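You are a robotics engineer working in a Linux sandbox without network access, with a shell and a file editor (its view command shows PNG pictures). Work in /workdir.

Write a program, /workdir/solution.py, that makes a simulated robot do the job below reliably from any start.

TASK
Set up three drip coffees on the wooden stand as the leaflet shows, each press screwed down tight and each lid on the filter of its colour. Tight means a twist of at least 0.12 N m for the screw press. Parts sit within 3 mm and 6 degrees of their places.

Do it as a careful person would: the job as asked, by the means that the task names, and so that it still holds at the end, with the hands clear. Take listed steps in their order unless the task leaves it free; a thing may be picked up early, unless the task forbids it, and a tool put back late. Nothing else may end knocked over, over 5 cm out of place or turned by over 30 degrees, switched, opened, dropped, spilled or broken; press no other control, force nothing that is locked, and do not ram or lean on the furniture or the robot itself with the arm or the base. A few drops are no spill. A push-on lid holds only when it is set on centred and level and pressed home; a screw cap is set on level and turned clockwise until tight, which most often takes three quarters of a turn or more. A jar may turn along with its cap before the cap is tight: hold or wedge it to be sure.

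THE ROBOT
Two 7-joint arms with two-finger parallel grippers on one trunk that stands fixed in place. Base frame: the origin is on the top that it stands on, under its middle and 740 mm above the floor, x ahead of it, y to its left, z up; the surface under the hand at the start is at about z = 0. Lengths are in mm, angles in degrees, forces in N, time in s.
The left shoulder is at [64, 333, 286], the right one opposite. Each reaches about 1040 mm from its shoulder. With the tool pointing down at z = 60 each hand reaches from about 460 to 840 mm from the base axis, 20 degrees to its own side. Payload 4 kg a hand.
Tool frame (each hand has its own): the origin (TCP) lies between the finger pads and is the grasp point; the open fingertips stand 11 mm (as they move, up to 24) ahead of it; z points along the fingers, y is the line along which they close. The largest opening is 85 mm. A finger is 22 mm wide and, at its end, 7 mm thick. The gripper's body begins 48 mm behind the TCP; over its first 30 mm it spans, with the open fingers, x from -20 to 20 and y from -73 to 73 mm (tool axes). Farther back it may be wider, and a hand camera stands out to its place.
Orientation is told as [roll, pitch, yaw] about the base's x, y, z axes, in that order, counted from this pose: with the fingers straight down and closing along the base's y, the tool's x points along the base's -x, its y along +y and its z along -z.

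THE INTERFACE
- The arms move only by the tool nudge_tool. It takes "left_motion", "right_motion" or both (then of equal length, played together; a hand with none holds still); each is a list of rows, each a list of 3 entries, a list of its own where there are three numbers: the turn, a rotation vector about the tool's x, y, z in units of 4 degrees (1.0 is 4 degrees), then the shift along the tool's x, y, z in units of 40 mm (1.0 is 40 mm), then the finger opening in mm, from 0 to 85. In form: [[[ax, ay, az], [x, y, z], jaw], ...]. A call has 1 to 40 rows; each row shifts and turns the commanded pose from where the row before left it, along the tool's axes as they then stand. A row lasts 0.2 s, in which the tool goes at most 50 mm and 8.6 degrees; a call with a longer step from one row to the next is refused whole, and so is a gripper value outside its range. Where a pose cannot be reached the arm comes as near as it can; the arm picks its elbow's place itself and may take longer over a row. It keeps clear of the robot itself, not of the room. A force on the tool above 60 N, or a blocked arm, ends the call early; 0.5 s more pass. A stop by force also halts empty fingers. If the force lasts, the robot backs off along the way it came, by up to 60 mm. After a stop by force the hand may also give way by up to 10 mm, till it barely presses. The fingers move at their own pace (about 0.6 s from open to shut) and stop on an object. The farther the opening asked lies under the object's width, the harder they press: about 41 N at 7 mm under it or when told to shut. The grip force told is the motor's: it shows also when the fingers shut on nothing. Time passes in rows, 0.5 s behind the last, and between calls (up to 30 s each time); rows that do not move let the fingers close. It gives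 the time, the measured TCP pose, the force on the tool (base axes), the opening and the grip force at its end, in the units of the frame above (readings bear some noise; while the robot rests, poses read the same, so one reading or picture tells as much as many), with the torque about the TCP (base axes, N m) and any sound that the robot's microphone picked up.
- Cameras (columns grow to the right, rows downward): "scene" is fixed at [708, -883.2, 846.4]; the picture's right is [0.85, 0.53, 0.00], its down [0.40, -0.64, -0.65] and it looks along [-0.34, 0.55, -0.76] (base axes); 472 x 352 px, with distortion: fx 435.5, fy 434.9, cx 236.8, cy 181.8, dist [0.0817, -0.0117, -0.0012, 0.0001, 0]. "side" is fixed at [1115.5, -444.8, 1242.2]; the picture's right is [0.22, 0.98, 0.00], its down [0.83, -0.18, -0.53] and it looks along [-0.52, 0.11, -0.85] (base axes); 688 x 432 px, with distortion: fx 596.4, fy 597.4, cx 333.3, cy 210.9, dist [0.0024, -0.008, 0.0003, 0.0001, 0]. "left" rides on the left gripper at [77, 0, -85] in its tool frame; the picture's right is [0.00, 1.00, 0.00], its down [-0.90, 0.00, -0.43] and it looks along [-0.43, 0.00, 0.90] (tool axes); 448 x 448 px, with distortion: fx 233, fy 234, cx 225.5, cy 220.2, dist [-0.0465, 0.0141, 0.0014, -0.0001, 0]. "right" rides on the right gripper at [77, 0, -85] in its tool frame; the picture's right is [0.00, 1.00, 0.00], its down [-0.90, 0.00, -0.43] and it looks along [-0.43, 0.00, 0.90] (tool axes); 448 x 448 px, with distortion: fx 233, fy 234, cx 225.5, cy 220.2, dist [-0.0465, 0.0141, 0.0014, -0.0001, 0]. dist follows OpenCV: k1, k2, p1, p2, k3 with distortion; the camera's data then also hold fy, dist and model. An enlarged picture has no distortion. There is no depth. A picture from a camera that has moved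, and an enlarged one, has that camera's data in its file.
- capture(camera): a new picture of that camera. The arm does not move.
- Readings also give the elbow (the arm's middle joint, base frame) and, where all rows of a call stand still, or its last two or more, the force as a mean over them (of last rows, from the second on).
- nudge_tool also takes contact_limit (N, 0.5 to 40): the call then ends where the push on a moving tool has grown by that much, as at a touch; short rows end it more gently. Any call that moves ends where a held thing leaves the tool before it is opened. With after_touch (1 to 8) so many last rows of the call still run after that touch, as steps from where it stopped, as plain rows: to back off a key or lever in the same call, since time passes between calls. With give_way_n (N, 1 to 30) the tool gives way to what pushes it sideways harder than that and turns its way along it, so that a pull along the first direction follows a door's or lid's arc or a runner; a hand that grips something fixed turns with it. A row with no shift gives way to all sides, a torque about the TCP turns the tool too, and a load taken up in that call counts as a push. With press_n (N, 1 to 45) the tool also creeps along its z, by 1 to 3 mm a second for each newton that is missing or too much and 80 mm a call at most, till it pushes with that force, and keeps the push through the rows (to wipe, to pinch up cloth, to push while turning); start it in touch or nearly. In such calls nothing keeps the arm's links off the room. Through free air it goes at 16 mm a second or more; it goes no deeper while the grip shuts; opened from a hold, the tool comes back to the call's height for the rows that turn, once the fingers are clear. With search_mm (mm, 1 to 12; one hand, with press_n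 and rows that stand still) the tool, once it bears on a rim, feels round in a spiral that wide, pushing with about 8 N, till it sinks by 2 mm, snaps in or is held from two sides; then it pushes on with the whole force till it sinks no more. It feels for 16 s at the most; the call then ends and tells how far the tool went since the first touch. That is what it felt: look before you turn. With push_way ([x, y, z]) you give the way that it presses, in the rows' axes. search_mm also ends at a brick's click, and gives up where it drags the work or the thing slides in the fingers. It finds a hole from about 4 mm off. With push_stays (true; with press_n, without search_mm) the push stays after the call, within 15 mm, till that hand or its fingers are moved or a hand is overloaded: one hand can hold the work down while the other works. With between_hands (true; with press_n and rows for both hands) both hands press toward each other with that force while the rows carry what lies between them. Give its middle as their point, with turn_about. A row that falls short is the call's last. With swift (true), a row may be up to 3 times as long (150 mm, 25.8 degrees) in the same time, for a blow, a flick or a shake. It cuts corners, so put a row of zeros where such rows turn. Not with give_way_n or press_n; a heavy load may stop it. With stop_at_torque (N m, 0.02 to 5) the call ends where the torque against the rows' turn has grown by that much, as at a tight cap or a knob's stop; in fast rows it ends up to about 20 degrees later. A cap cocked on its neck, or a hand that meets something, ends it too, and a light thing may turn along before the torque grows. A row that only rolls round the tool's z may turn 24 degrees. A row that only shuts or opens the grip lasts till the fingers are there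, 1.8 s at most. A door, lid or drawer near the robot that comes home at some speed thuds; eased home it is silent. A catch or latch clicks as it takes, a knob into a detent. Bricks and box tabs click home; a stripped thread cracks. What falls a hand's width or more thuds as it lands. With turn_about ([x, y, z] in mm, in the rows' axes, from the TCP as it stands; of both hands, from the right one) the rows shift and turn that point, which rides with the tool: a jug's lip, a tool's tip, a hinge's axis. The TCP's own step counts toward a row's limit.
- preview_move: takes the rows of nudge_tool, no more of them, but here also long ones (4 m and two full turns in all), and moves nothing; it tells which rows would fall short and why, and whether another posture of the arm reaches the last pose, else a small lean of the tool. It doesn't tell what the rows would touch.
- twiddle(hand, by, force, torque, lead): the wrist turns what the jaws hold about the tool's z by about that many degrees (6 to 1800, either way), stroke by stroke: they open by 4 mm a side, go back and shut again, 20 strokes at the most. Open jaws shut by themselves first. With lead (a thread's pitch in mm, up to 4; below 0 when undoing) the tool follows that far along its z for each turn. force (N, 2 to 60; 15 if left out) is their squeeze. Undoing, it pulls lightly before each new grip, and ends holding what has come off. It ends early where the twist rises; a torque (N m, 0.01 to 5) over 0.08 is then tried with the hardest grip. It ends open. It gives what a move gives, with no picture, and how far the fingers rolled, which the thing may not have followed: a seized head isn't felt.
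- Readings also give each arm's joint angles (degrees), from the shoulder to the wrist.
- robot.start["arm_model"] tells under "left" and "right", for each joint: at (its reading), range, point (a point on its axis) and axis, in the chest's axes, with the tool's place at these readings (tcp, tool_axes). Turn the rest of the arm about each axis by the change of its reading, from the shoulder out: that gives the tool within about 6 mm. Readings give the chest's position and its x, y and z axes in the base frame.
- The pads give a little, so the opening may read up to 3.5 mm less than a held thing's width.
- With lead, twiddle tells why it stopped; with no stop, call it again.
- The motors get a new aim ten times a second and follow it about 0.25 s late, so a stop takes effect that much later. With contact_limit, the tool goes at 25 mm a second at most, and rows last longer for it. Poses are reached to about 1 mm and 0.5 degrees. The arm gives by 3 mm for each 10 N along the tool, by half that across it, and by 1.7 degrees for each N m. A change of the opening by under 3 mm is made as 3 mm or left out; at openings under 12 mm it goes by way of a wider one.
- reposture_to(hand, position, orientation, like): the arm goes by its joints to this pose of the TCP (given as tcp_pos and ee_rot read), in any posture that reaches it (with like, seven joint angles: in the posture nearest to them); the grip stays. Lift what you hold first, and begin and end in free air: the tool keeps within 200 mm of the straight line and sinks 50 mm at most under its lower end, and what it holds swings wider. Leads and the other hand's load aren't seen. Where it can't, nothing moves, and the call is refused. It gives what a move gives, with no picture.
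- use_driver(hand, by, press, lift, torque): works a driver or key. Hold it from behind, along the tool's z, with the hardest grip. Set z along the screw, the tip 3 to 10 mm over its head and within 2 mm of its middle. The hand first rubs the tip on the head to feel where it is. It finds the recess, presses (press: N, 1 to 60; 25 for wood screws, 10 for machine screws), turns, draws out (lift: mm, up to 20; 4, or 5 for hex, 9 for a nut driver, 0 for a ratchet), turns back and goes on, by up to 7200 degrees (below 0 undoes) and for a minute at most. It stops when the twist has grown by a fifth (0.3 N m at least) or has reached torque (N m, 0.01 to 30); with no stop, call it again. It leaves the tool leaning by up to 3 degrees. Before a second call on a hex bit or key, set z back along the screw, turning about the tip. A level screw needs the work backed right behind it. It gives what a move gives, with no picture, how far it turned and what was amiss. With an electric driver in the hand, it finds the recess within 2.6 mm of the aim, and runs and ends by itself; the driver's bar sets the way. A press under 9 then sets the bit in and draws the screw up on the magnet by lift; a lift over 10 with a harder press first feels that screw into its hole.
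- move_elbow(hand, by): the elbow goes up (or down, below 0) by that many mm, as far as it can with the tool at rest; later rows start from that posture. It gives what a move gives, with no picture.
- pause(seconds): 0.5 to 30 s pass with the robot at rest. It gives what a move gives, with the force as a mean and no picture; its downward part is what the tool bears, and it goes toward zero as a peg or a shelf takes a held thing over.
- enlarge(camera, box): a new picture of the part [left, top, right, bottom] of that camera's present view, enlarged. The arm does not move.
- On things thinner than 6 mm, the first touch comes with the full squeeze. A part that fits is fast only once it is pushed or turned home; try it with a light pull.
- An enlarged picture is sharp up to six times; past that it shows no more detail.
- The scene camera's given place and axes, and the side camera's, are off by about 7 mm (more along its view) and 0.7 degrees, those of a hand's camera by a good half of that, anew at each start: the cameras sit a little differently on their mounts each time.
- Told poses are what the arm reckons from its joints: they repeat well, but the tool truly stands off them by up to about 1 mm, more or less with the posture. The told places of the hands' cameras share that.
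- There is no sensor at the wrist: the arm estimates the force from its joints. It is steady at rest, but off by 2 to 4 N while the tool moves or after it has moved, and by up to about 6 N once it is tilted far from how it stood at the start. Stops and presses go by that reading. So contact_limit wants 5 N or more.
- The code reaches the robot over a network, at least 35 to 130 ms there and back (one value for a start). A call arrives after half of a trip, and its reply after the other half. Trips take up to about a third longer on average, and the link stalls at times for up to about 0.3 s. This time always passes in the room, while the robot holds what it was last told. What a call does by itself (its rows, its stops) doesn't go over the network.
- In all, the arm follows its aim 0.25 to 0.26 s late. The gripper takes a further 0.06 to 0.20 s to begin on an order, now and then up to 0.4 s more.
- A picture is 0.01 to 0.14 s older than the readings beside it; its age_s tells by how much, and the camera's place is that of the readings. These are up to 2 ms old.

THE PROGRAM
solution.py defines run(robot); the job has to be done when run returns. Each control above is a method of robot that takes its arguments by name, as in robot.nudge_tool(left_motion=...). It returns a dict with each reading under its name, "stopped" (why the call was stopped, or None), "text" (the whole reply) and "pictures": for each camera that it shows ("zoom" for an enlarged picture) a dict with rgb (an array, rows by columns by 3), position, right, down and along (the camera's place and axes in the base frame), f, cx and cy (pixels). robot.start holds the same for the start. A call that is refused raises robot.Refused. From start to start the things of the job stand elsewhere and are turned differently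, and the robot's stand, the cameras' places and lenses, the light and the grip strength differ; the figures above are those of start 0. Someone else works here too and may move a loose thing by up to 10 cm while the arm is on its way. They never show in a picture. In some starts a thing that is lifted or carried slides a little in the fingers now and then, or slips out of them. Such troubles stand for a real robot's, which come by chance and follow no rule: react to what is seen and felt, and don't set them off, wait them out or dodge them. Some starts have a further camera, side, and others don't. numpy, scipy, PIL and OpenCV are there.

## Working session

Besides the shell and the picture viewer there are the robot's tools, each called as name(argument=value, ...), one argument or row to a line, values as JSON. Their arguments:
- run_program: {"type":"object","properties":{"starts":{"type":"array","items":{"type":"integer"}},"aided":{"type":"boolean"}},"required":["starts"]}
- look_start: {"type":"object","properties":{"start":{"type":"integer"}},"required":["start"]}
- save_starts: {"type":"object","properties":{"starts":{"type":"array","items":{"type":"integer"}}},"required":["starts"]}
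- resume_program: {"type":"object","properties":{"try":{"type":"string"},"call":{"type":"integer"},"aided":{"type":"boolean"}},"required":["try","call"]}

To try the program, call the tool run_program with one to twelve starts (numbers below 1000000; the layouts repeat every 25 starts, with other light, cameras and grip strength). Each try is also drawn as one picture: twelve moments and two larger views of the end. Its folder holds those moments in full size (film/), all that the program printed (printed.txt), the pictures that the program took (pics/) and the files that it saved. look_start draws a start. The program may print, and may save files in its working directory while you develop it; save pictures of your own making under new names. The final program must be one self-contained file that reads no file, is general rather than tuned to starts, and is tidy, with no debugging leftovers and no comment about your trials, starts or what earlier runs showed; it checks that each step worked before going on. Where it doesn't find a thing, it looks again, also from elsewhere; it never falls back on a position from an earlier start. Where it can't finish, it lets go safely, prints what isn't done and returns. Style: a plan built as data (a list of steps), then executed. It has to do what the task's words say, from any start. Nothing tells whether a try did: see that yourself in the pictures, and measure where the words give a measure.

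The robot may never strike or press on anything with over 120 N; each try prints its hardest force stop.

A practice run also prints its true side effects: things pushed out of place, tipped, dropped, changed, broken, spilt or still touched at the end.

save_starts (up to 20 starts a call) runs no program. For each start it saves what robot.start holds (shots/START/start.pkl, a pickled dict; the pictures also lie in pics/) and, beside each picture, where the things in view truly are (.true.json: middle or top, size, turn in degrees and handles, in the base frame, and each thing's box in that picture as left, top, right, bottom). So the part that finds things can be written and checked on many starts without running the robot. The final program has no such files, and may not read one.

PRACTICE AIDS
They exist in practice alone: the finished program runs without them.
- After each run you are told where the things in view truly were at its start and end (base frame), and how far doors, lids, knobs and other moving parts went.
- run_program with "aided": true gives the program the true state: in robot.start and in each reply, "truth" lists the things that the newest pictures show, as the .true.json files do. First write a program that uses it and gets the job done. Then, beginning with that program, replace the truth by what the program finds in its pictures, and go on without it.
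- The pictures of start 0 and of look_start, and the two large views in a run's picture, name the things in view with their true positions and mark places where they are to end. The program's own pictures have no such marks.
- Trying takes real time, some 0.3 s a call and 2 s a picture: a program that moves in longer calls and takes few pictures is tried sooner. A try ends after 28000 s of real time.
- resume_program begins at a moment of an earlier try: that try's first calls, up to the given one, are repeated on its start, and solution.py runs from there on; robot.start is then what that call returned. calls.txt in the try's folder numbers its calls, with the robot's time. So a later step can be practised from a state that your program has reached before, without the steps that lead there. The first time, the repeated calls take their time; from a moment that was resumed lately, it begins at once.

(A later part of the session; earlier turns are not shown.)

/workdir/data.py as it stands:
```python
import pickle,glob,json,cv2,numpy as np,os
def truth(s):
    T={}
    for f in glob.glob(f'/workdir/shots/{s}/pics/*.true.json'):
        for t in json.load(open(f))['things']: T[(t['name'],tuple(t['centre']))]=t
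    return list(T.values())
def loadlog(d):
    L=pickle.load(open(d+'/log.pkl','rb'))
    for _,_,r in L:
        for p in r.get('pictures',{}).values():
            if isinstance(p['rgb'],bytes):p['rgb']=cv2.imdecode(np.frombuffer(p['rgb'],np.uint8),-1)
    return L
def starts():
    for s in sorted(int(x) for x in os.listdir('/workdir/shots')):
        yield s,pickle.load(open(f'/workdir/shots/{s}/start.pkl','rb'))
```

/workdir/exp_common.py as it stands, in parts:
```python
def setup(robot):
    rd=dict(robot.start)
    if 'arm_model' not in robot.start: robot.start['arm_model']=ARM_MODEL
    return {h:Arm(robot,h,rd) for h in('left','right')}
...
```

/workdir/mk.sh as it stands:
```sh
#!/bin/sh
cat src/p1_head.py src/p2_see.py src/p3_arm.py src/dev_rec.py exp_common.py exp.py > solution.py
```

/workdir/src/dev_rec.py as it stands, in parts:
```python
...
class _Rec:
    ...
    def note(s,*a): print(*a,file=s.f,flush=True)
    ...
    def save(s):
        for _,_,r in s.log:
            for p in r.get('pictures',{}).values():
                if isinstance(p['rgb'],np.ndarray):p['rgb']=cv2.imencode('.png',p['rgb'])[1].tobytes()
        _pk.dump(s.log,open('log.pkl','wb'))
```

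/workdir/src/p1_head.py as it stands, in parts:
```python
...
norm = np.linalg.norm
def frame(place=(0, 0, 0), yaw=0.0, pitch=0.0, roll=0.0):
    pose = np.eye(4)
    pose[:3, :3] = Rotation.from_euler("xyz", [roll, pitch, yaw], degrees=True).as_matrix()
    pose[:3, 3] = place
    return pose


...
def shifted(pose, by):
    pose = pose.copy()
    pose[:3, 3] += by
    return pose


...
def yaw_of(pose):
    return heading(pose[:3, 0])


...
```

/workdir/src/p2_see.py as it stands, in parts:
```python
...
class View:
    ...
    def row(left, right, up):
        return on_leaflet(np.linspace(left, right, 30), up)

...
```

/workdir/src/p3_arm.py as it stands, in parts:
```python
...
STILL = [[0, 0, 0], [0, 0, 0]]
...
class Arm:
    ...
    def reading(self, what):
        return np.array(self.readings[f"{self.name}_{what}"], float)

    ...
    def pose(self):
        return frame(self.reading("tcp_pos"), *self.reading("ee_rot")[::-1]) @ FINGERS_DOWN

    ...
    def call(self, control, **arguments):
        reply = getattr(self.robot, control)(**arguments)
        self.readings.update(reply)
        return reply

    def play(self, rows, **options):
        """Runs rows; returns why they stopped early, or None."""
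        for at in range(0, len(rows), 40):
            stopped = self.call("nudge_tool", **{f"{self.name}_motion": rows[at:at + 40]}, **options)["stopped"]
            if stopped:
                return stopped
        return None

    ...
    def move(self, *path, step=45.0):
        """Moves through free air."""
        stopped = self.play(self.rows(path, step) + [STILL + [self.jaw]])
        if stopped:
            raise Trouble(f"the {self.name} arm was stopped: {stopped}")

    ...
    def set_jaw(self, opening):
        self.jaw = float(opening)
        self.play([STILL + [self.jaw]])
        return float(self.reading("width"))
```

resume_program(
  try="runs/012_start6",
  call=97,
  aided=true,
)

```text
start 6: the program ran to its end; ended at 215 s after 10 calls; force stops 0; side effects: drip press1 is still touched; picture: runs/013_start6/film.png
truly, at the start (base frame, mm): coffee stand middle [372.0, -203.0, 11.0], turned -47.0 degrees; milk glass middle [210.0, -217.0, 43.0], turned -174.0 degrees; red drip filter middle [130.0, -82.0, 30.0], turned 126.0 degrees; red filter lid middle [582.0, -217.0, 17.0], turned 43.0 degrees; milk glass middle [735.0, -299.0, 43.0], turned -95.0 degrees; gold drip filter middle [226.0, 105.0, 30.0], turned 23.0 degrees; gold filter lid middle [507.0, -464.0, 17.0], turned -163.0 degrees; milk glass middle [493.0, -14.0, 43.0], turned 45.0 degrees; teal drip filter middle [302.0, -308.0, 30.0], turned 49.0 degrees; teal filter lid middle [642.0, -519.0, 17.0], turned -98.0 degrees; screw press middle [379.0, -420.0, 23.0], turned 63.0 degrees; screw press middle [572.0, -376.0, 23.0], turned 137.0 degrees; screw press middle [431.0, -91.0, 23.0], turned -156.0 degrees; leaflet middle [631.0, 71.0,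 133.0], turned -46.0 degrees
truly, at the end (base frame, mm): coffee stand middle [372.0, -203.0, 11.0], turned -47.0 degrees; milk glass middle [210.0, -217.0, 43.0], turned -174.0 degrees; red drip filter middle [130.0, -82.0, 30.0], turned 126.0 degrees; red filter lid middle [582.0, -217.0, 17.0], turned 43.0 degrees; milk glass middle [735.0, -299.0, 43.0], turned -95.0 degrees; gold drip filter middle [226.0, 105.0, 30.0], turned 23.0 degrees; gold filter lid middle [507.0, -464.0, 17.0], turned -163.0 degrees; milk glass middle [373.0, -203.0, 53.0], turned 27.0 degrees; teal drip filter middle [372.0, -204.0, 119.0], turned -92.0 degrees; teal filter lid middle [642.0, -519.0, 17.0], turned -98.0 degrees; screw press middle [372.0, -204.0, 135.0], turned 180.0 degrees; screw press middle [572.0, -376.0, 23.0], turned 137.0 degrees; screw press middle [431.0, -91.0, 23.0], turned -156.0 degrees; leaflet middle [631.0, 71.0, 133.0], turned -46.0 degrees
```

```bash
cd /workdir; cat > last.sh <<'EOF'
#!/bin/sh
cat $(ls -d runs/* | tail -1)/lines.txt | grep -v capture | sed "s/'stopped in row.*//" | cut -c1-${1:-300}
EOF
chmod +x last.sh; ./last.sh 400
```

```text
1 pause r 0 {'seconds': 0.5} t 198.3 [373.4, -202.7, 166.6] [-0.1, 0.0, 112.1] F [2.2, 2.6, 6.6] T [-0.18, 0.51, 0.14] w 6.8 35.2 q7 -116 
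2 nudge_t r 1  t 199.8 [373.3, -202.9, 166.6] [0.0, 0.0, 112.1] F [1.7, 2.2, -1.0] T [-0.19, 0.34, 0.08] w 28.1 0.1 q7 -116 
3 nudge_t r 10  t 203.1 [372.3, -203.1, 165.7] [-0.1, 0.0, -67.5] F [2.0, 2.0, 0.0] T [-0.18, 0.4, -0.01] w 28.1 0.0 q7 20 
4 nudge_t r 1  t 204.3 [372.5, -203.0, 166.7] [0.0, 0.0, -67.6] F [1.1, 1.8, 2.3] T [0.03, 0.29, -0.05] w 6.8 35.6 q7 19 
5 nudge_t r 6 {'press_n': 20} t 206.1 [372.6, -202.7, 166.6] [0.1, -0.1, -67.6] F [0.2, -0.7, 21.6] T [-0.01, 0.42, 0.0] w 6.8 35.6 q7 19 
6 nudge_t r 10 {'press_n': 20, 'stop_at_torque': 0.25} t 209.1 [372.7, -202.8, 166.3] [0.1, 0.0, -127.6] F [0.6, 0.5, 20.4] T [-0.23, 0.62, -0.09] w 6.8 35.8 q7 -30 
[('milk gla', [372.0, -203.0, 52.0], 27.0, 0), ('teal dri', [372.0, -204.0, 119.0], -93.0, 0), ('screw pr', [372.0, -204.0, 135.0], -128.0, 0)]
8 nudge_t r 10 {'press_n': 20, 'stop_at_torque': 0.25} t 213.1 [372.9, -203.0, 166.2] [0.0, 0.1, 179.8] F [1.8, 1.6, 0.6] T [-0.24, 0.28, 0.06] w 6.8 35.7 q7 -71 {'stopped': 
[('milk gla', [373.0, -203.0, 53.0], 27.0, 0), ('teal dri', [372.0, -204.0, 119.0], -92.0, 0), ('screw pr', [372.0, -204.0, 135.0], 180.0, 0)]
10 pause r 0 {'seconds': 1} t 214.8 [372.9, -202.9, 166.2] [0.0, 0.1, 179.8] F [1.5, 1.8, -0.4] T [-0.24, 0.26, 0.06] w 6.8 34.5 q7 -71 
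```

```bash
cd /workdir; python3 - <<'EOF'
from data import *
L=loadlog('runs/013_start6')
print(L[8][2]['text'][-900:])
EOF
```

```text
t: 213.1
left_tcp_pos: [382.8, 212.2, 369.6]
left_ee_rot: [0.0, 10.2, 159.9]
left_ft_force: [0.7, 0.5, -0.8]
left_wrist_torque: [0.18, 0.06, 0.09]
left_width: 85.3
left_finger_force: 0.1
left_joint angles: [-5.8, -2.9, -23.8, 98.4, -1.6, 74.1, 2.3]
left_elbow: [36.0, 333.0, 705.8]
right_tcp_pos: [372.9, -203.0, 166.2]
right_ee_rot: [0.0, 0.1, 179.8]
right_ft_force: [1.8, 1.6, 0.6]
right_wrist_torque: [-0.24, 0.28, 0.06]
right_width: 6.8
right_finger_force: 35.7
right_joint angles: [-29.9, 39.5, -79.4, 116.9, 44.7, 63.0, -70.7]
right_elbow: [283.2, -470.1, 613.9]
right joints allow a turn about the tool's z of: [150.0, -280.0]
chest position: [-0.0, -0.0, 285.7]
chest axes: [[1.0, 0.0, 0.0], [0.0, 1.0, 0.0], [0.0, 0.0, 1.0]]
stopped in row 10 (right hand): the torque grew by the amount asked; the commanded pose is now the measured one
```

```bash
cd /workdir; tail -1 runs/013_start6/calls.txt; cat > exp.py <<'EOF'
def run(robot):
    robot=_Rec(robot)
    try:
        robot.start.update(robot.pause(seconds=0.5))
        A=setup(robot);a=A['right'];l=A['left'];a.jaw=0
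        def tr():
            r=robot.capture(camera='right')
            robot.note([(t['name'][:8],t['centre'],t['yaw'],t['tilt']) for t in r['truth'] if norm(np.array(t['centre'][:2])-[372,-203])<20][1:])
        for N in (20,35):
          a.play([STILL+[0]]*6,press_n=N)
          for j in range(10):
            s=a.play([[[0,0,.5 if j<5 else 1.5],[0,0,0],0]]+[STILL+[0]]*4,press_n=N)
            if j in(4,9):tr()
        a.call('pause',seconds=1)
    finally: robot.save()
EOF
./mk.sh
```

```text
107 214.8 s pause
```

resume_program(
  try="runs/013_start6",
  call=107,
  aided=true,
)

```text
start 6: the program ran to its end; ended at 254 s after 28 calls; force stops 0; side effects: drip press1 is still touched; picture: runs/014_start6/film.png
truly, at the start (base frame, mm): coffee stand middle [372.0, -203.0, 11.0], turned -47.0 degrees; milk glass middle [210.0, -217.0, 43.0], turned -174.0 degrees; red drip filter middle [130.0, -82.0, 30.0], turned 126.0 degrees; red filter lid middle [582.0, -217.0, 17.0], turned 43.0 degrees; milk glass middle [735.0, -299.0, 43.0], turned -95.0 degrees; gold drip filter middle [226.0, 105.0, 30.0], turned 23.0 degrees; gold filter lid middle [507.0, -464.0, 17.0], turned -163.0 degrees; milk glass middle [493.0, -14.0, 43.0], turned 45.0 degrees; teal drip filter middle [302.0, -308.0, 30.0], turned 49.0 degrees; teal filter lid middle [642.0, -519.0, 17.0], turned -98.0 degrees; screw press middle [379.0, -420.0, 23.0], turned 63.0 degrees; screw press middle [572.0, -376.0, 23.0], turned 137.0 degrees; screw press middle [431.0, -91.0, 23.0], turned -156.0 degrees; leaflet middle [631.0, 71.0, 133.0], turned -46.0 degrees
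truly, at the end (base frame, mm): coffee stand middle [372.0, -203.0, 11.0], turned -47.0 degrees; milk glass middle [210.0, -217.0, 43.0], turned -174.0 degrees; red drip filter middle [130.0, -82.0, 30.0], turned 126.0 degrees; red filter lid middle [582.0, -217.0, 17.0], turned 43.0 degrees; milk glass middle [735.0, -299.0, 43.0], turned -95.0 degrees; gold drip filter middle [226.0, 105.0, 30.0], turned 23.0 degrees; gold filter lid middle [507.0, -464.0, 17.0], turned -163.0 degrees; milk glass middle [374.0, -202.0, 52.0], turned 25.0 degrees; teal drip filter middle [374.0, -202.0, 119.0], turned -94.0 degrees; teal filter lid middle [642.0, -519.0, 17.0], turned -98.0 degrees; screw press middle [374.0, -202.0, 134.0], turned 100.0 degrees; screw press middle [572.0, -376.0, 23.0], turned 137.0 degrees; screw press middle [431.0, -91.0, 23.0], turned -156.0 degrees; leaflet middle [631.0, 71.0, 133.0], turned -46.0 degrees
```

```bash
cd /workdir; ./last.sh 400
```

```text
1 pause r 0 {'seconds': 0.5} t 215.9 [372.9, -202.7, 166.0] [0.0, 0.1, 179.8] F [1.7, 1.7, -0.7] T [-0.23, 0.28, 0.06] w 6.8 35.2 q7 -71 
2 nudge_t r 6 {'press_n': 20} t 217.7 [373.2, -202.1, 166.2] [0.1, 0.1, 179.8] F [-1.2, -0.6, 20.7] T [-0.27, 0.49, 0.04] w 6.8 35.8 q7 -71 
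3 nudge_t r 5 {'press_n': 20} t 219.3 [373.6, -201.8, 166.1] [0.1, 0.2, 177.7] F [-0.8, 0.9, 19.8] T [-0.23, 0.44, 0.01] w 6.8 35.4 q7 -72 
4 nudge_t r 5 {'press_n': 20} t 220.9 [373.6, -201.6, 166.1] [0.1, 0.2, 175.8] F [0.3, 0.4, 19.9] T [-0.29, 0.43, 0.07] w 6.8 35.8 q7 -74 
5 nudge_t r 5 {'press_n': 20} t 222.5 [373.7, -201.7, 166.1] [0.0, 0.2, 173.7] F [-0.4, 0.9, 19.1] T [-0.22, 0.45, 0.03] w 6.8 35.8 q7 -75 
6 nudge_t r 5 {'press_n': 20} t 224.1 [374.1, -201.7, 166.0] [0.0, 0.2, 172.0] F [0.0, 0.5, 20.1] T [-0.18, 0.53, -0.03] w 6.8 35.6 q7 -76 
7 nudge_t r 5 {'press_n': 20} t 225.7 [374.2, -201.7, 166.0] [0.0, 0.2, 170.1] F [-0.3, 1.1, 18.8] T [-0.3, 0.56, -0.03] w 6.8 35.3 q7 -78 
[('milk gla', [373.0, -203.0, 52.0], 26.0, 0), ('teal dri', [374.0, -203.0, 119.0], -92.0, 0), ('screw pr', [374.0, -203.0, 135.0], 170.0, 0)]
9 nudge_t r 5 {'press_n': 20} t 227.4 [374.3, -201.6, 166.0] [-0.1, 0.2, 164.0] F [-0.4, 0.4, 20.1] T [-0.28, 0.61, 0.04] w 6.8 35.6 q7 -82 
10 nudge_t r 5 {'press_n': 20} t 229.0 [374.3, -201.6, 165.9] [-0.2, 0.2, 158.1] F [-0.6, 1.5, 20.0] T [-0.24, 0.44, 0.04] w 6.8 35.3 q7 -86 
11 nudge_t r 5 {'press_n': 20} t 230.6 [374.1, -201.6, 165.9] [-0.2, 0.3, 151.9] F [0.8, 2.0, 19.3] T [-0.3, 0.58, 0.13] w 6.8 35.5 q7 -91 
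12 nudge_t r 5 {'press_n': 20} t 232.2 [374.3, -201.6, 165.9] [-0.2, 0.2, 146.1] F [-0.5, 2.4, 19.6] T [-0.32, 0.49, 0.1] w 6.8 35.8 q7 -95 
13 nudge_t r 5 {'press_n': 20} t 233.8 [374.1, -201.4, 165.9] [-0.2, 0.3, 140.1] F [0.9, 1.4, 20.3] T [-0.25, 0.58, 0.02] w 6.8 35.3 q7 -100 
[('milk gla', [373.0, -202.0, 52.0], 26.0, 0), ('teal dri', [374.0, -202.0, 119.0], -93.0, 0), ('screw pr', [374.0, -202.0, 135.0], 140.0, 0)]
15 nudge_t r 6 {'press_n': 35} t 235.8 [374.5, -201.2, 165.8] [-0.3, 0.3, 140.1] F [-1.7, 0.1, 33.8] T [-0.26, 0.71, -0.05] w 6.8 35.6 q7 -100 
16 nudge_t r 5 {'press_n': 35} t 237.4 [374.6, -201.1, 165.7] [0.0, 0.4, 138.1] F [-1.3, -0.4, 33.1] T [-0.3, 0.64, -0.02] w 6.8 35.7 q7 -101 
17 nudge_t r 5 {'press_n': 35} t 238.9 [374.7, -201.1, 165.6] [0.0, 0.3, 136.0] F [-2.7, -0.6, 36.1] T [-0.08, 0.42, -0.09] w 6.8 35.9 q7 -102 
18 nudge_t r 5 {'press_n': 35} t 240.6 [374.7, -201.3, 165.6] [-0.3, 0.2, 134.1] F [-2.1, -0.1, 35.1] T [-0.23, 0.65, -0.03] w 6.8 35.5 q7 -104 
19 nudge_t r 5 {'press_n': 35} t 242.2 [374.5, -201.0, 165.6] [-0.3, 0.4, 132.0] F [-2.8, -1.0, 33.4] T [-0.09, 0.49, 0.0] w 6.8 35.3 q7 -105 
20 nudge_t r 5 {'press_n': 35} t 243.8 [374.9, -201.2, 165.6] [-0.2, 0.2, 130.0] F [-2.6, 0.0, 35.2] T [-0.35, 0.48, 0.09] w 6.8 35.7 q7 -107 
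[('milk gla', [374.0, -202.0, 52.0], 25.0, 0), ('teal dri', [374.0, -202.0, 119.0], -93.0, 0), ('screw pr', [374.0, -202.0, 135.0], 130.0, 0)]
22 nudge_t r 5 {'press_n': 35} t 245.5 [374.7, -201.2, 165.5] [-0.4, 0.2, 124.0] F [-2.4, 1.1, 34.9] T [-0.55, 0.52, -0.12] w 6.8 35.9 q7 -111 
23 nudge_t r 5 {'press_n': 35} t 247.1 [374.8, -200.9, 165.5] [-0.2, 0.3, 117.8] F [-2.1, -0.6, 35.0] T [-0.02, 0.58, 0.03] w 6.8 36.0 q7 -116 
24 nudge_t r 5 {'press_n': 35} t 248.7 [374.8, -200.9, 165.5] [-0.2, 0.3, 112.2] F [-2.8, -0.8, 34.9] T [-0.07, 0.69, 0.09] w 6.8 35.4 q7 -120 
25 nudge_t r 5 {'press_n': 35} t 250.3 [374.9, -201.1, 165.4] [-0.2, 0.3, 106.0] F [-2.8, 1.0, 34.8] T [-0.21, 0.6, 0.1] w 6.8 36.0 q7 -125 
26 nudge_t r 5 {'press_n': 35} t 251.9 [374.9, -201.1, 165.4] [-0.2, 0.3, 100.0] F [-4.1, 0.5, 34.9] T [-0.11, 0.35, -0.05] w 6.8 35.1 q7 -129 
[('milk gla', [374.0, -202.0, 52.0], 25.0, 0), ('teal dri', [374.0, -202.0, 119.0], -94.0, 0), ('screw pr', [374.0, -202.0, 134.0], 100.0, 0)]
28 pause r 0 {'seconds': 1} t 253.6 [374.9, -201.1, 165.4] [-0.2, 0.3, 100.0] F [-4.1, 0.4, 34.9] T [-0.09, 0.3, -0.07] w 6.8 35.8 q7 -129 
```

```bash
cd /workdir; tail -1 runs/014_start6/calls.txt; cat > exp.py <<'EOF'
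def run(robot):
    robot=_Rec(robot)
    try:
        robot.start.update(robot.pause(seconds=0.5))
        A=setup(robot);a=A['right'];l=A['left'];a.jaw=0
        def tr():
            r=robot.capture(camera='right')
            robot.note([(t['name'][:8],t['centre'],t['yaw'],t['tilt']) for t in r['truth'] if norm(np.array(t['centre'][:2])-[372,-203])<20][1:])
        a.move(shifted(a.pose,[-1,0,10]))
        for k in range(2):
            a.set_jaw(28);a.play([[[0,0,-5],[0,0,0],28]]*9);a.set_jaw(0)
            a.play([STILL+[0]]*6,press_n=20)
            for j in range(9):
                s=a.play([[[0,0,1],[0,0,0],0]]*5+[STILL+[0]]*3,press_n=20)
                if j%3==2:tr()
            a.move(shifted(a.pose,[0,0,6]))
        a.call('pause',seconds=1)
    finally: robot.save()
EOF
./mk.sh
```

```text
135 253.6 s pause
```

resume_program(
  try="runs/014_start6",
  call=135,
  aided=true,
)

```text
start 6: the program ran to its end; ended at 316 s after 37 calls; force stops 0; side effects: drip press1 is still touched; picture: runs/015_start6/film.png
truly, at the start (base frame, mm): coffee stand middle [372.0, -203.0, 11.0], turned -47.0 degrees; milk glass middle [210.0, -217.0, 43.0], turned -174.0 degrees; red drip filter middle [130.0, -82.0, 30.0], turned 126.0 degrees; red filter lid middle [582.0, -217.0, 17.0], turned 43.0 degrees; milk glass middle [735.0, -299.0, 43.0], turned -95.0 degrees; gold drip filter middle [226.0, 105.0, 30.0], turned 23.0 degrees; gold filter lid middle [507.0, -464.0, 17.0], turned -163.0 degrees; milk glass middle [493.0, -14.0, 43.0], turned 45.0 degrees; teal drip filter middle [302.0, -308.0, 30.0], turned 49.0 degrees; teal filter lid middle [642.0, -519.0, 17.0], turned -98.0 degrees; screw press middle [379.0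, -420.0, 23.0], turned 63.0 degrees; screw press middle [572.0, -376.0, 23.0], turned 137.0 degrees; screw press middle [431.0, -91.0, 23.0], turned -156.0 degrees; leaflet middle [631.0, 71.0, 133.0], turned -46.0 degrees
truly, at the end (base frame, mm): coffee stand middle [372.0, -203.0, 11.0], turned -47.0 degrees; milk glass middle [210.0, -217.0, 43.0], turned -174.0 degrees; red drip filter middle [130.0, -82.0, 30.0], turned 126.0 degrees; red filter lid middle [582.0, -217.0, 17.0], turned 43.0 degrees; milk glass middle [735.0, -299.0, 43.0], turned -95.0 degrees; gold drip filter middle [226.0, 105.0, 30.0], turned 23.0 degrees; gold filter lid middle [507.0, -464.0, 17.0], turned -163.0 degrees; milk glass middle [373.0, -202.0, 53.0], turned 33.0 degrees; teal drip filter middle [372.0, -202.0, 119.0], turned -107.0 degrees; teal filter lid middle [642.0, -519.0, 17.0], turned -98.0 degrees; screw press middle [372.0, -202.0, 134.0], turned 89.0 degrees; screw press middle [572.0, -376.0, 23.0], turned 137.0 degrees; screw press middle [431.0, -91.0, 23.0], turned -156.0 degrees; leaflet middle [631.0, 71.0, 133.0], turned -46.0 degrees
```

```bash
cd /workdir; ./last.sh 300
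```

```text
1 pause r 0 {'seconds': 0.5} t 254.7 [374.9, -200.9, 165.4] [-0.2, 0.3, 100.0] F [-4.1, 0.5, 34.9] T [-0.07, 0.29, -0.07] w 6.8 35.2 q7 -129 
2 nudge_t r 2  t 255.7 [374.3, -201.6, 165.8] [-0.4, 0.1, 100.0] F [2.0, 3.1, 12.0] T [-0.31, 0.12, -0.01] w 6.8 35.9 q7 -128 
3 nudge_t r 1  t 257.3 [374.3, -201.6, 165.6] [-0.4, 0.2, 100.0] F [0.9, 2.5, 0.7] T [-0.29, 0.16, 0.02] w 28.1 0.0 q7 -129 
4 nudge_t r 9  t 260.6 [372.4, -202.4, 161.3] [0.1, -0.1, -80.2] F [1.9, 1.4, 0.7] T [-0.17, 0.37, -0.08] w 27.3 0.1 q7 7 
5 nudge_t r 1  t 262.0 [372.5, -202.4, 161.2] [0.1, -0.1, -80.0] F [1.8, 1.9, 0.4] T [-0.22, 0.41, -0.09] w 11.2 35.8 q7 7 
6 nudge_t r 6 {'press_n': 20} t 263.8 [372.6, -202.2, 161.1] [0.3, -0.1, -80.1] F [0.5, 1.1, 22.1] T [-0.34, 0.44, -0.13] w 11.2 35.9 q7 7 
7 nudge_t r 8 {'press_n': 20} t 266.0 [372.8, -201.7, 160.7] [0.2, 0.0, -100.1] F [0.3, 0.0, 21.8] T [-0.3, 0.33, -0.04] w 11.2 35.7 q7 -10 
8 nudge_t r 8 {'press_n': 20} t 268.2 [373.0, -201.9, 160.6] [0.2, 0.1, -119.9] F [0.2, 1.3, 19.9] T [-0.1, 0.28, 0.05] w 11.2 36.0 q7 -27 
9 nudge_t r 8 {'press_n': 20} t 270.4 [373.0, -201.8, 160.5] [0.3, 0.3, -139.8] F [-0.4, 1.2, 18.9] T [-0.32, 0.18, 0.02] w 11.2 35.7 q7 -43 
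[('milk gla', [372.0, -203.0, 52.0], 31.0, 0), ('teal dri', [372.0, -203.0, 119.0], 74.0, 0), ('screw pr', [372.0, -203.0, 134.0], -151.0, 0)]
11 nudge_t r 8 {'press_n': 20} t 272.7 [373.1, -201.7, 160.4] [0.1, 0.4, -159.9] F [-0.2, 0.4, 19.9] T [-0.34, 0.44, 0.05] w 11.2 35.8 q7 -59 
12 nudge_t r 8 {'press_n': 20} t 274.9 [373.3, -201.5, 160.2] [0.3, 0.2, 180.0] F [-0.8, 0.5, 20.2] T [-0.31, 0.11, 0.06] w 11.2 35.7 q7 -75 
13 nudge_t r 8 {'press_n': 20} t 277.1 [373.3, -201.7, 160.4] [0.0, 0.3, 159.9] F [0.2, 0.3, 16.9] T [-0.14, 0.34, 0.06] w 11.2 36.5 q7 -90 
[('milk gla', [372.0, -202.0, 52.0], 30.0, 0), ('teal dri', [373.0, -203.0, 119.0], 74.0, 0), ('screw pr', [373.0, -203.0, 134.0], 149.0, 0)]
15 nudge_t r 8 {'press_n': 20} t 279.4 [373.4, -201.7, 160.2] [-0.1, 0.2, 139.9] F [0.9, 1.8, 18.3] T [-0.27, 0.38, -0.07] w 11.2 35.8 q7 -104 
16 nudge_t r 8 {'press_n': 20} t 281.6 [373.5, -201.8, 160.1] [-0.3, 0.1, 119.9] F [-0.1, 1.4, 20.3] T [-0.27, 0.62, 0.08] w 11.2 36.5 q7 -118 
17 nudge_t r 8 {'press_n': 20} t 283.8 [373.6, -201.6, 159.9] [-0.3, 0.1, 100.0] F [-0.2, 0.6, 19.3] T [-0.3, 0.28, 0.0] w 11.2 35.5 q7 -133 
[('milk gla', [373.0, -202.0, 52.0], 30.0, 0), ('teal dri', [373.0, -202.0, 119.0], 74.0, 0), ('screw pr', [373.0, -202.0, 134.0], 89.0, 0)]
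19 nudge_t r 2  t 284.9 [372.8, -201.8, 160.0] [-0.5, 0.1, 100.0] F [2.3, 2.0, 5.0] T [-0.15, 0.19, 0.04] w 11.2 35.7 q7 -133 
20 nudge_t r 1  t 286.4 [372.4, -202.0, 159.9] [-0.3, 0.1, 100.0] F [1.1, 1.8, -0.8] T [-0.18, 0.16, 0.03] w 27.6 0.1 q7 -133 
21 nudge_t r 9  t 289.6 [372.3, -202.3, 157.5] [0.1, 0.1, -80.0] F [1.3, 2.7, 2.3] T [-0.49, 0.22, 0.02] w 27.6 0.1 q7 8 
22 nudge_t r 1  t 291.0 [372.1, -202.5, 157.4] [0.1, 0.1, -80.0] F [1.7, 3.0, -0.1] T [-0.47, 0.29, 0.04] w 11.2 35.9 q7 8 
23 nudge_t r 6 {'press_n': 20} t 292.8 [372.3, -202.2, 157.2] [0.4, 0.0, -80.0] F [0.4, 1.1, 19.4] T [-0.43, 0.31, 0.04] w 11.2 36.0 q7 8 
24 nudge_t r 8 {'press_n': 20} t 295.2 [372.6, -202.0, 157.0] [0.2, -0.1, -100.0] F [-0.7, 0.8, 19.5] T [-0.06, 0.19, -0.01] w 11.2 36.0 q7 -9 
25 nudge_t r 8 {'press_n': 20} t 297.4 [372.6, -201.9, 156.9] [0.2, 0.0, -120.0] F [-0.5, 1.2, 18.9] T [-0.28, 0.22, -0.02] w 11.2 36.0 q7 -26 
26 nudge_t r 8 {'press_n': 20} t 299.6 [372.6, -201.9, 156.7] [0.2, 0.3, -140.3] F [-0.4, 0.9, 19.6] T [-0.33, 0.22, -0.1] w 11.2 35.8 q7 -42 
[('milk gla', [372.0, -202.0, 52.0], 33.0, 0), ('teal dri', [372.0, -203.0, 119.0], -106.0, 0), ('screw pr', [372.0, -203.0, 134.0], -151.0, 0)]
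28 nudge_t r 8 {'press_n': 20} t 302.0 [372.9, -201.9, 156.6] [0.2, 0.3, -160.0] F [-1.6, 0.9, 19.6] T [-0.08, 0.26, -0.02] w 11.2 35.9 q7 -58 
29 nudge_t r 8 {'press_n': 20} t 304.2 [373.0, -201.8, 156.5] [0.0, 0.3, 179.9] F [-0.8, 0.7, 20.7] T [-0.35, 0.22, 0.06] w 11.2 35.7 q7 -73 
30 nudge_t r 8 {'press_n': 20} t 306.4 [373.2, -201.7, 156.3] [0.0, 0.3, 160.0] F [-0.6, 0.7, 20.1] T [-0.15, 0.51, 0.08] w 11.2 35.8 q7 -88 
[('milk gla', [372.0, -202.0, 52.0], 33.0, 0), ('teal dri', [373.0, -203.0, 119.0], -107.0, 0), ('screw pr', [373.0, -203.0, 134.0], 149.0, 0)]
32 nudge_t r 8 {'press_n': 20} t 308.7 [373.3, -201.5, 156.1] [0.1, 0.3, 139.9] F [-0.8, -0.8, 20.3] T [-0.22, 0.42, 0.14] w 11.2 35.7 q7 -102 
33 nudge_t r 8 {'press_n': 20} t 310.9 [373.0, -201.6, 155.9] [-0.4, 0.2, 120.0] F [1.0, 0.2, 19.8] T [-0.24, 0.39, 0.0] w 11.2 35.9 q7 -117 
34 nudge_t r 8 {'press_n': 20} t 313.1 [373.2, -201.8, 155.8] [-0.4, 0.1, 100.1] F [-0.6, 1.6, 19.4] T [-0.03, 0.35, 0.09] w 11.2 36.1 q7 -132 
[('milk gla', [373.0, -202.0, 52.0], 33.0, 0), ('teal dri', [373.0, -202.0, 119.0], -107.0, 0), ('screw pr', [373.0, -202.0, 133.0], 89.0, 0)]
36 nudge_t r 2  t 314.2 [372.7, -201.9, 155.8] [-0.5, 0.2, 100.1] F [2.1, 1.9, 4.8] T [-0.24, 0.44, 0.11] w 11.2 36.3 q7 -132 
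37 pause r 0 {'seconds': 1} t 315.8 [372.7, -201.9, 155.8] [-0.5, 0.2, 100.1] F [1.9, 1.9, 5.2] T [-0.19, 0.45, 0.11] w 11.2 35.6 q7 -132 
```

```bash
cd /workdir; cat > exp.py <<'EOF'
def run(robot):
    robot=_Rec(robot)
    try:
        robot.start.update(robot.pause(seconds=0.5))
        A=setup(robot);a=A['right'];l=A['left'];a.jaw=0
        def tr():
            r=robot.capture(camera='right')
            robot.note('   ',[(t['name'][:8],t['centre'],t['yaw'],t['tilt']) for t in r['truth'] if norm(np.array(t['centre'][:2])-[372,-203])<20][1:])
        N=15
        a.play([[[0,0,2],[0,0,0],0]]*11+[[[0,0,.5],[0,0,0],0]],press_n=N)
        for k in range(16):
            P=a.pose
            a.play([[[0,0,0],[0,0,-.42*N/40],0],STILL+[18],[[0,0,0],[0,0,-20/40],18]]+[[[0,0,-5],[0,0,0],18]]*9);a.jaw=18
            a.move(frame((372.3,-203,P[2,3]),yaw_of(P)+180)@np.diag([1,-1,-1,1.]));a.set_jaw(0)
            s=a.play([STILL+[0]]*3+[[[0,0,3],[0,0,0],0]]*15+[STILL+[0]]*3,press_n=N)
            tr()
    finally: robot.save()
EOF
./mk.sh
```

```text
(no output)
```

resume_program(
  try="runs/010_start6",
  call=54,
  aided=true,
)

```text
start 6: the program ran to its end; ended at 299 s after 82 calls; force stops 0; side effects: drip press1 is still touched; picture: runs/016_start6/film.png
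truly, at the start (base frame, mm): coffee stand middle [372.0, -203.0, 11.0], turned -47.0 degrees; milk glass middle [210.0, -217.0, 43.0], turned -174.0 degrees; red drip filter middle [130.0, -82.0, 30.0], turned 126.0 degrees; red filter lid middle [582.0, -217.0, 17.0], turned 43.0 degrees; milk glass middle [735.0, -299.0, 43.0], turned -95.0 degrees; gold drip filter middle [226.0, 105.0, 30.0], turned 23.0 degrees; gold filter lid middle [507.0, -464.0, 17.0], turned -163.0 degrees; milk glass middle [493.0, -14.0, 43.0], turned 45.0 degrees; teal drip filter middle [302.0, -308.0, 30.0], turned 49.0 degrees; teal filter lid middle [642.0, -519.0, 17.0], turned -98.0 degrees; screw press middle [379.0, -420.0, 23.0], turned 63.0 degrees; screw press middle [572.0, -376.0, 23.0], turned 137.0 degrees; screw press middle [431.0, -91.0, 23.0], turned -156.0 degrees; leaflet middle [631.0, 71.0, 133.0], turned -46.0 degrees
truly, at the end (base frame, mm): coffee stand middle [372.0, -203.0, 11.0], turned -47.0 degrees; milk glass middle [210.0, -217.0, 43.0], turned -174.0 degrees; red drip filter middle [130.0, -82.0, 30.0], turned 126.0 degrees; red filter lid middle [582.0, -217.0, 17.0], turned 43.0 degrees; milk glass middle [735.0, -299.0, 43.0], turned -95.0 degrees; gold drip filter middle [226.0, 105.0, 30.0], turned 23.0 degrees; gold filter lid middle [507.0, -464.0, 17.0], turned -163.0 degrees; milk glass middle [372.0, -203.0, 52.0], turned 21.0 degrees; teal drip filter middle [372.0, -203.0, 119.0], turned -150.0 degrees; teal filter lid middle [642.0, -519.0, 17.0], turned -98.0 degrees; screw press middle [372.0, -203.0, 133.0], turned -69.0 degrees; screw press middle [572.0, -376.0, 23.0], turned 137.0 degrees; screw press middle [431.0, -91.0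, 23.0], turned -156.0 degrees; leaflet middle [631.0, 71.0, 133.0], turned -46.0 degrees
```

```bash
cd /workdir; ./last.sh 250 | grep -E "press_n|milk"
```

```text
2 nudge_t r 12 {'press_n': 15} t 94.6 [372.6, -203.3, 171.6] [0.1, -0.1, 112.3] F [0.4, 1.8, 13.8] T [-0.11, 0.28, -0.01] w 6.8 35.9 q7 -91 
6 nudge_t r 21 {'press_n': 15} t 107.2 [373.0, -202.0, 169.9] [-0.1, 0.0, 112.0] F [1.4, 3.5, 15.1] T [-0.11, 0.38, 0.01] w 6.8 35.8 q7 -112 
    [('milk gla', [372.0, -203.0, 52.0], 31.0, 0), ('teal dri', [373.0, -204.0, 119.0], -48.0, 0), ('screw pr', [373.0, -204.0, 138.0], 112.0, 0)]
11 nudge_t r 21 {'press_n': 15} t 120.1 [373.5, -202.5, 169.5] [-0.2, 0.2, 111.8] F [0.0, -0.7, 15.4] T [-0.08, 0.49, -0.07] w 6.8 35.4 q7 -114 
    [('milk gla', [373.0, -203.0, 53.0], 31.0, 0), ('teal dri', [373.0, -203.0, 119.0], -49.0, 0), ('screw pr', [373.0, -203.0, 138.0], -68.0, 0)]
16 nudge_t r 21 {'press_n': 15} t 132.7 [372.5, -201.9, 168.8] [-0.1, 0.0, 111.5] F [-0.3, 1.2, 15.4] T [-0.17, 0.53, -0.12] w 6.8 35.5 q7 -119 
    [('milk gla', [373.0, -203.0, 52.0], 30.0, 0), ('teal dri', [372.0, -203.0, 119.0], -50.0, 0), ('screw pr', [372.0, -203.0, 137.0], 111.0, 0)]
21 nudge_t r 21 {'press_n': 15} t 145.4 [372.5, -202.1, 168.3] [-0.1, 0.1, 111.5] F [0.1, 2.0, 13.1] T [0.11, 0.33, 0.15] w 6.8 36.1 q7 -116 
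    [('milk gla', [373.0, -203.0, 52.0], 30.0, 0), ('teal dri', [372.0, -203.0, 119.0], -50.0, 0), ('screw pr', [372.0, -203.0, 137.0], -69.0, 0)]
26 nudge_t r 21 {'press_n': 15} t 158.0 [372.5, -202.5, 168.4] [0.2, 0.1, 111.3] F [-0.5, 0.5, 15.0] T [-0.2, 0.37, 0.01] w 6.8 35.4 q7 -115 
    [('milk gla', [372.0, -203.0, 53.0], 30.0, 0), ('teal dri', [372.0, -203.0, 119.0], -51.0, 0), ('screw pr', [372.0, -203.0, 136.0], 111.0, 0)]
31 nudge_t r 21 {'press_n': 15} t 171.1 [372.7, -202.0, 167.4] [-0.3, -0.1, 111.6] F [0.5, 2.1, 14.6] T [-0.2, 0.27, -0.01] w 6.8 35.8 q7 -119 
    [('milk gla', [372.0, -203.0, 52.0], 29.0, 0), ('teal dri', [372.0, -203.0, 119.0], -52.0, 0), ('screw pr', [372.0, -203.0, 136.0], -69.0, 0)]
36 nudge_t r 21 {'press_n': 15} t 183.8 [372.4, -202.2, 166.8] [-0.3, 0.1, 111.4] F [0.3, 1.1, 14.3] T [-0.21, 0.41, -0.16] w 6.8 36.1 q7 -116 
    [('milk gla', [372.0, -203.0, 52.0], 29.0, 0), ('teal dri', [372.0, -203.0, 119.0], -52.0, 0), ('screw pr', [372.0, -203.0, 135.0], 111.0, 0)]
41 nudge_t r 21 {'press_n': 15} t 196.2 [372.4, -201.5, 166.4] [-0.2, 0.2, 111.0] F [-1.1, 2.0, 15.0] T [-0.09, 0.25, 0.03] w 6.8 35.4 q7 -116 
    [('milk gla', [373.0, -203.0, 52.0], 28.0, 0), ('teal dri', [372.0, -203.0, 119.0], -53.0, 0), ('screw pr', [372.0, -203.0, 135.0], -69.0, 0)]
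46 nudge_t r 21 {'press_n': 15} t 208.8 [371.9, -202.9, 166.1] [-0.4, 0.1, 110.7] F [1.4, 1.0, 15.7] T [-0.19, 0.5, -0.07] w 6.8 35.6 q7 -120 
    [('milk gla', [372.0, -203.0, 52.0], 28.0, 0), ('teal dri', [372.0, -203.0, 119.0], -53.0, 0), ('screw pr', [372.0, -203.0, 134.0], 110.0, 0)]
51 nudge_t r 21 {'press_n': 15} t 221.8 [373.0, -201.3, 165.7] [-0.4, 0.0, 110.7] F [0.2, 1.4, 16.5] T [-0.05, 0.52, 0.07] w 6.8 35.1 q7 -120 
    [('milk gla', [372.0, -203.0, 52.0], 27.0, 0), ('teal dri', [373.0, -203.0, 119.0], -55.0, 0), ('screw pr', [373.0, -203.0, 134.0], -70.0, 0)]
56 nudge_t r 21 {'press_n': 15} t 234.5 [372.1, -201.9, 164.9] [-0.5, 0.3, 110.5] F [-0.9, 1.3, 15.4] T [-0.1, 0.28, 0.0] w 6.8 35.5 q7 -119 
    [('milk gla', [372.0, -203.0, 52.0], 27.0, 0), ('teal dri', [372.0, -203.0, 119.0], -56.0, 0), ('screw pr', [372.0, -203.0, 133.0], 110.0, 0)]
61 nudge_t r 21 {'press_n': 15} t 247.2 [373.4, -201.7, 164.7] [-0.6, 0.0, 111.0] F [0.5, 3.4, 14.5] T [-0.19, 0.28, 0.13] w 7.3 35.4 q7 -121 
    [('milk gla', [373.0, -203.0, 53.0], 25.0, 0), ('teal dri', [373.0, -203.0, 119.0], -150.0, 0), ('screw pr', [373.0, -203.0, 133.0], -69.0, 0)]
66 nudge_t r 21 {'press_n': 15} t 260.1 [373.6, -202.4, 164.6] [-0.2, 0.1, 111.1] F [1.3, 0.7, 15.3] T [-0.11, 0.24, 0.07] w 7.3 35.7 q7 -117 
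    [('milk gla', [373.0, -203.0, 52.0], 24.0, 0), ('teal dri', [373.0, -203.0, 119.0], 30.0, 0), ('screw pr', [373.0, -203.0, 133.0], 111.0, 0)]
71 nudge_t r 21 {'press_n': 15} t 273.0 [373.0, -201.8, 164.8] [-0.2, 0.2, 111.0] F [1.3, 0.8, 16.6] T [-0.3, 0.42, 0.01] w 7.3 35.3 q7 -116 
    [('milk gla', [373.0, -203.0, 52.0], 23.0, 0), ('teal dri', [372.0, -202.0, 119.0], -150.0, 0), ('screw pr', [372.0, -202.0, 133.0], -69.0, 0)]
76 nudge_t r 21 {'press_n': 15} t 285.6 [372.8, -202.0, 164.8] [-0.1, 0.2, 111.1] F [0.3, 2.6, 16.6] T [-0.25, 0.34, 0.1] w 6.8 35.7 q7 -120 
    [('milk gla', [372.0, -203.0, 52.0], 22.0, 0), ('teal dri', [373.0, -203.0, 119.0], 30.0, 0), ('screw pr', [373.0, -203.0, 133.0], 111.0, 0)]
81 nudge_t r 21 {'press_n': 15} t 298.4 [372.7, -201.8, 164.7] [0.0, 0.1, 111.2] F [-0.1, 1.3, 15.3] T [-0.17, 0.15, 0.11] w 7.3 35.3 q7 -119 
    [('milk gla', [372.0, -203.0, 52.0], 21.0, 0), ('teal dri', [372.0, -203.0, 119.0], -150.0, 0), ('screw pr', [372.0, -203.0, 133.0], -69.0, 0)]
```

```bash
cd /workdir; tail -1 runs/016_start6/calls.txt; cat > exp.py <<'EOF'
def run(robot):
    robot=_Rec(robot)
    try:
        robot.start.update(robot.pause(seconds=0.5))
        A=setup(robot);a=A['right'];l=A['left'];a.jaw=0
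        def tr():
            r=robot.capture(camera='right')
            robot.note('   ',[(t['name'][:8],t['centre'],t['yaw'],t['tilt']) for t in r['truth'] if norm(np.array(t['centre'][:2])-[372,-203])<20][1:])
        N=15
        for M in (8,15,25,35,44):
            P=a.pose
            a.play([[[0,0,0],[0,0,-.42*N/40],0],STILL+[18],[[0,0,0],[0,0,-20/40],18]]+[[[0,0,-5],[0,0,0],18]]*9);a.jaw=18;N=M
            a.move(frame((372.3,-203,165.3),yaw_of(P)+180)@np.diag([1,-1,-1,1.]));a.set_jaw(0)
            a.play([STILL+[0]]*6,press_n=N);T=[];W=[]
            for j in range(15):
                r=a.call('nudge_tool',right_motion=[[[0,0,1.5],[0,0,0],0]]*2,press_n=N);T.append(r['right_wrist_torque'][2]);W.append(r['right_width'])
                if j==7:tr()
            tr();robot.note('milk N',N,T,np.mean(T[2:]).round(3),W,a.pose[:3,3],a.reading('ft_force'))
    finally: robot.save()
EOF
./mk.sh
```

```text
136 298.5 s capture
```

resume_program(
  try="runs/016_start6",
  call=136,
  aided=true,
)

```text
start 6: the program ran to its end; ended at 417 s after 106 calls; force stops 0; side effects: drip press1 is still touched; picture: runs/017_start6/film.png
truly, at the start (base frame, mm): coffee stand middle [372.0, -203.0, 11.0], turned -47.0 degrees; milk glass middle [210.0, -217.0, 43.0], turned -174.0 degrees; red drip filter middle [130.0, -82.0, 30.0], turned 126.0 degrees; red filter lid middle [582.0, -217.0, 17.0], turned 43.0 degrees; milk glass middle [735.0, -299.0, 43.0], turned -95.0 degrees; gold drip filter middle [226.0, 105.0, 30.0], turned 23.0 degrees; gold filter lid middle [507.0, -464.0, 17.0], turned -163.0 degrees; milk glass middle [493.0, -14.0, 43.0], turned 45.0 degrees; teal drip filter middle [302.0, -308.0, 30.0], turned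 49.0 degrees; teal filter lid middle [642.0, -519.0, 17.0], turned -98.0 degrees; screw press middle [379.0, -420.0, 23.0], turned 63.0 degrees; screw press middle [572.0, -376.0, 23.0], turned 137.0 degrees; screw press middle [431.0, -91.0, 23.0], turned -156.0 degrees; leaflet middle [631.0, 71.0, 133.0], turned -46.0 degrees
truly, at the end (base frame, mm): coffee stand middle [372.0, -203.0, 11.0], turned -47.0 degrees; milk glass middle [210.0, -217.0, 43.0], turned -174.0 degrees; red drip filter middle [130.0, -82.0, 30.0], turned 126.0 degrees; red filter lid middle [582.0, -217.0, 17.0], turned 43.0 degrees; milk glass middle [735.0, -299.0, 43.0], turned -95.0 degrees; gold drip filter middle [226.0, 105.0, 30.0], turned 23.0 degrees; gold filter lid middle [507.0, -464.0, 17.0], turned -163.0 degrees; milk glass middle [374.0, -201.0, 52.0], turned -20.0 degrees; teal drip filter middle [375.0, -201.0, 119.0], turned 44.0 degrees; teal filter lid middle [642.0, -519.0, 17.0], turned -98.0 degrees; screw press middle [375.0, -201.0, 133.0], turned 112.0 degrees; screw press middle [572.0, -376.0, 23.0], turned 137.0 degrees; screw press middle [431.0, -91.0, 23.0], turned -156.0 degrees; leaflet middle [631.0, 71.0, 133.0], turned -46.0 degrees
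```

```bash
cd /workdir; ./last.sh 350 | grep -E "milk|sound|heard|stopped"
```

```text
    [('milk gla', [372.0, -202.0, 53.0], 16.0, 0), ('teal dri', [373.0, -202.0, 119.0], 114.0, 0), ('screw pr', [373.0, -202.0, 133.0], -165.0, 0)]
    [('milk gla', [374.0, -202.0, 53.0], 9.0, 0), ('teal dri', [374.0, -203.0, 119.0], 30.0, 0), ('screw pr', [374.0, -203.0, 133.0], 111.0, 0)]
milk N 8 [0.05, 0.06, 0.02, 0.02, 0.07, 0.1, 0.11, 0.04, 0.18, 0.08, 0.21, -0.01, 0.0, 0.02, -0.08] 0.058 [6.8, 6.8, 6.8, 6.8, 6.8, 6.8, 6.8, 6.8, 6.8, 6.8, 6.8, 6.8, 6.8, 6.8, 6.8] [ 373.9 -202.3  165.7] [1.5 2.6 6. ]
    [('milk gla', [373.0, -203.0, 53.0], 6.0, 0), ('teal dri', [373.0, -203.0, 119.0], -66.0, 0), ('screw pr', [373.0, -203.0, 133.0], 15.0, 0)]
    [('milk gla', [373.0, -203.0, 52.0], 5.0, 0), ('teal dri', [373.0, -203.0, 119.0], -150.0, 0), ('screw pr', [373.0, -203.0, 133.0], -69.0, 0)]
milk N 15 [0.13, 0.04, 0.01, 0.05, 0.07, 0.06, 0.18, 0.08, 0.0, 0.1, 0.09, 0.2, 0.06, 0.17, 0.04] 0.085 [6.8, 7.3, 7.3, 7.3, 7.3, 7.3, 7.3, 7.3, 7.3, 7.3, 7.3, 7.3, 7.3, 7.3, 7.3] [ 373.7 -202.1  164.8] [ 1.9  2.1 15.2]
    [('milk gla', [373.0, -203.0, 52.0], 1.0, 0), ('teal dri', [373.0, -202.0, 119.0], 121.0, 0), ('screw pr', [373.0, -202.0, 133.0], -165.0, 0)]
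    [('milk gla', [373.0, -203.0, 52.0], -1.0, 0), ('teal dri', [373.0, -202.0, 119.0], 39.0, 0), ('screw pr', [373.0, -202.0, 133.0], 111.0, 0)]
milk N 25 [0.1, 0.26, 0.07, 0.26, 0.17, 0.21, 0.2, 0.18, 0.18, 0.12, 0.11, 0.16, 0.01, 0.12, 0.07] 0.143 [7.3, 7.3, 7.3, 7.3, 7.3, 7.3, 7.3, 7.3, 7.3, 7.3, 7.3, 7.3, 7.3, 7.3, 7.3] [ 374.2 -201.6  164.4] [ 0.8  2.9 25.3]
    [('milk gla', [373.0, -202.0, 52.0], -6.0, 0), ('teal dri', [374.0, -201.0, 119.0], -52.0, 0), ('screw pr', [374.0, -201.0, 133.0], 16.0, 0)]
    [('milk gla', [374.0, -202.0, 52.0], -9.0, 0), ('teal dri', [375.0, -202.0, 119.0], -136.0, 0), ('screw pr', [375.0, -202.0, 133.0], -69.0, 0)]
milk N 35 [0.16, 0.23, 0.3, 0.16, 0.35, 0.31, 0.32, 0.18, 0.1, 0.09, 0.26, 0.09, 0.2, 0.39, 0.23] 0.229 [7.3, 7.3, 7.3, 7.3, 7.3, 7.3, 7.3, 7.3, 7.3, 7.3, 7.3, 7.3, 7.3, 7.3, 7.3] [ 374.9 -200.9  163.9] [-0.7  1.9 34.3]
    [('milk gla', [373.0, -202.0, 52.0], -15.0, 0), ('teal dri', [373.0, -201.0, 119.0], 128.0, 0), ('screw pr', [373.0, -201.0, 133.0], -164.0, 0)]
    [('milk gla', [374.0, -201.0, 52.0], -20.0, 0), ('teal dri', [375.0, -201.0, 119.0], 44.0, 0), ('screw pr', [375.0, -201.0, 133.0], 112.0, 0)]
milk N 44 [0.32, 0.23, 0.39, 0.3, 0.27, 0.21, 0.36, 0.42, 0.24, 0.34, 0.24, 0.3, 0.17, 0.33, 0.31] 0.298 [7.3, 7.3, 7.3, 7.3, 7.3, 7.3, 7.3, 7.3, 7.3, 7.3, 7.3, 7.3, 7.3, 7.3, 7.3] [ 374.9 -200.   164.1] [-2.4  2.8 44.7]
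```

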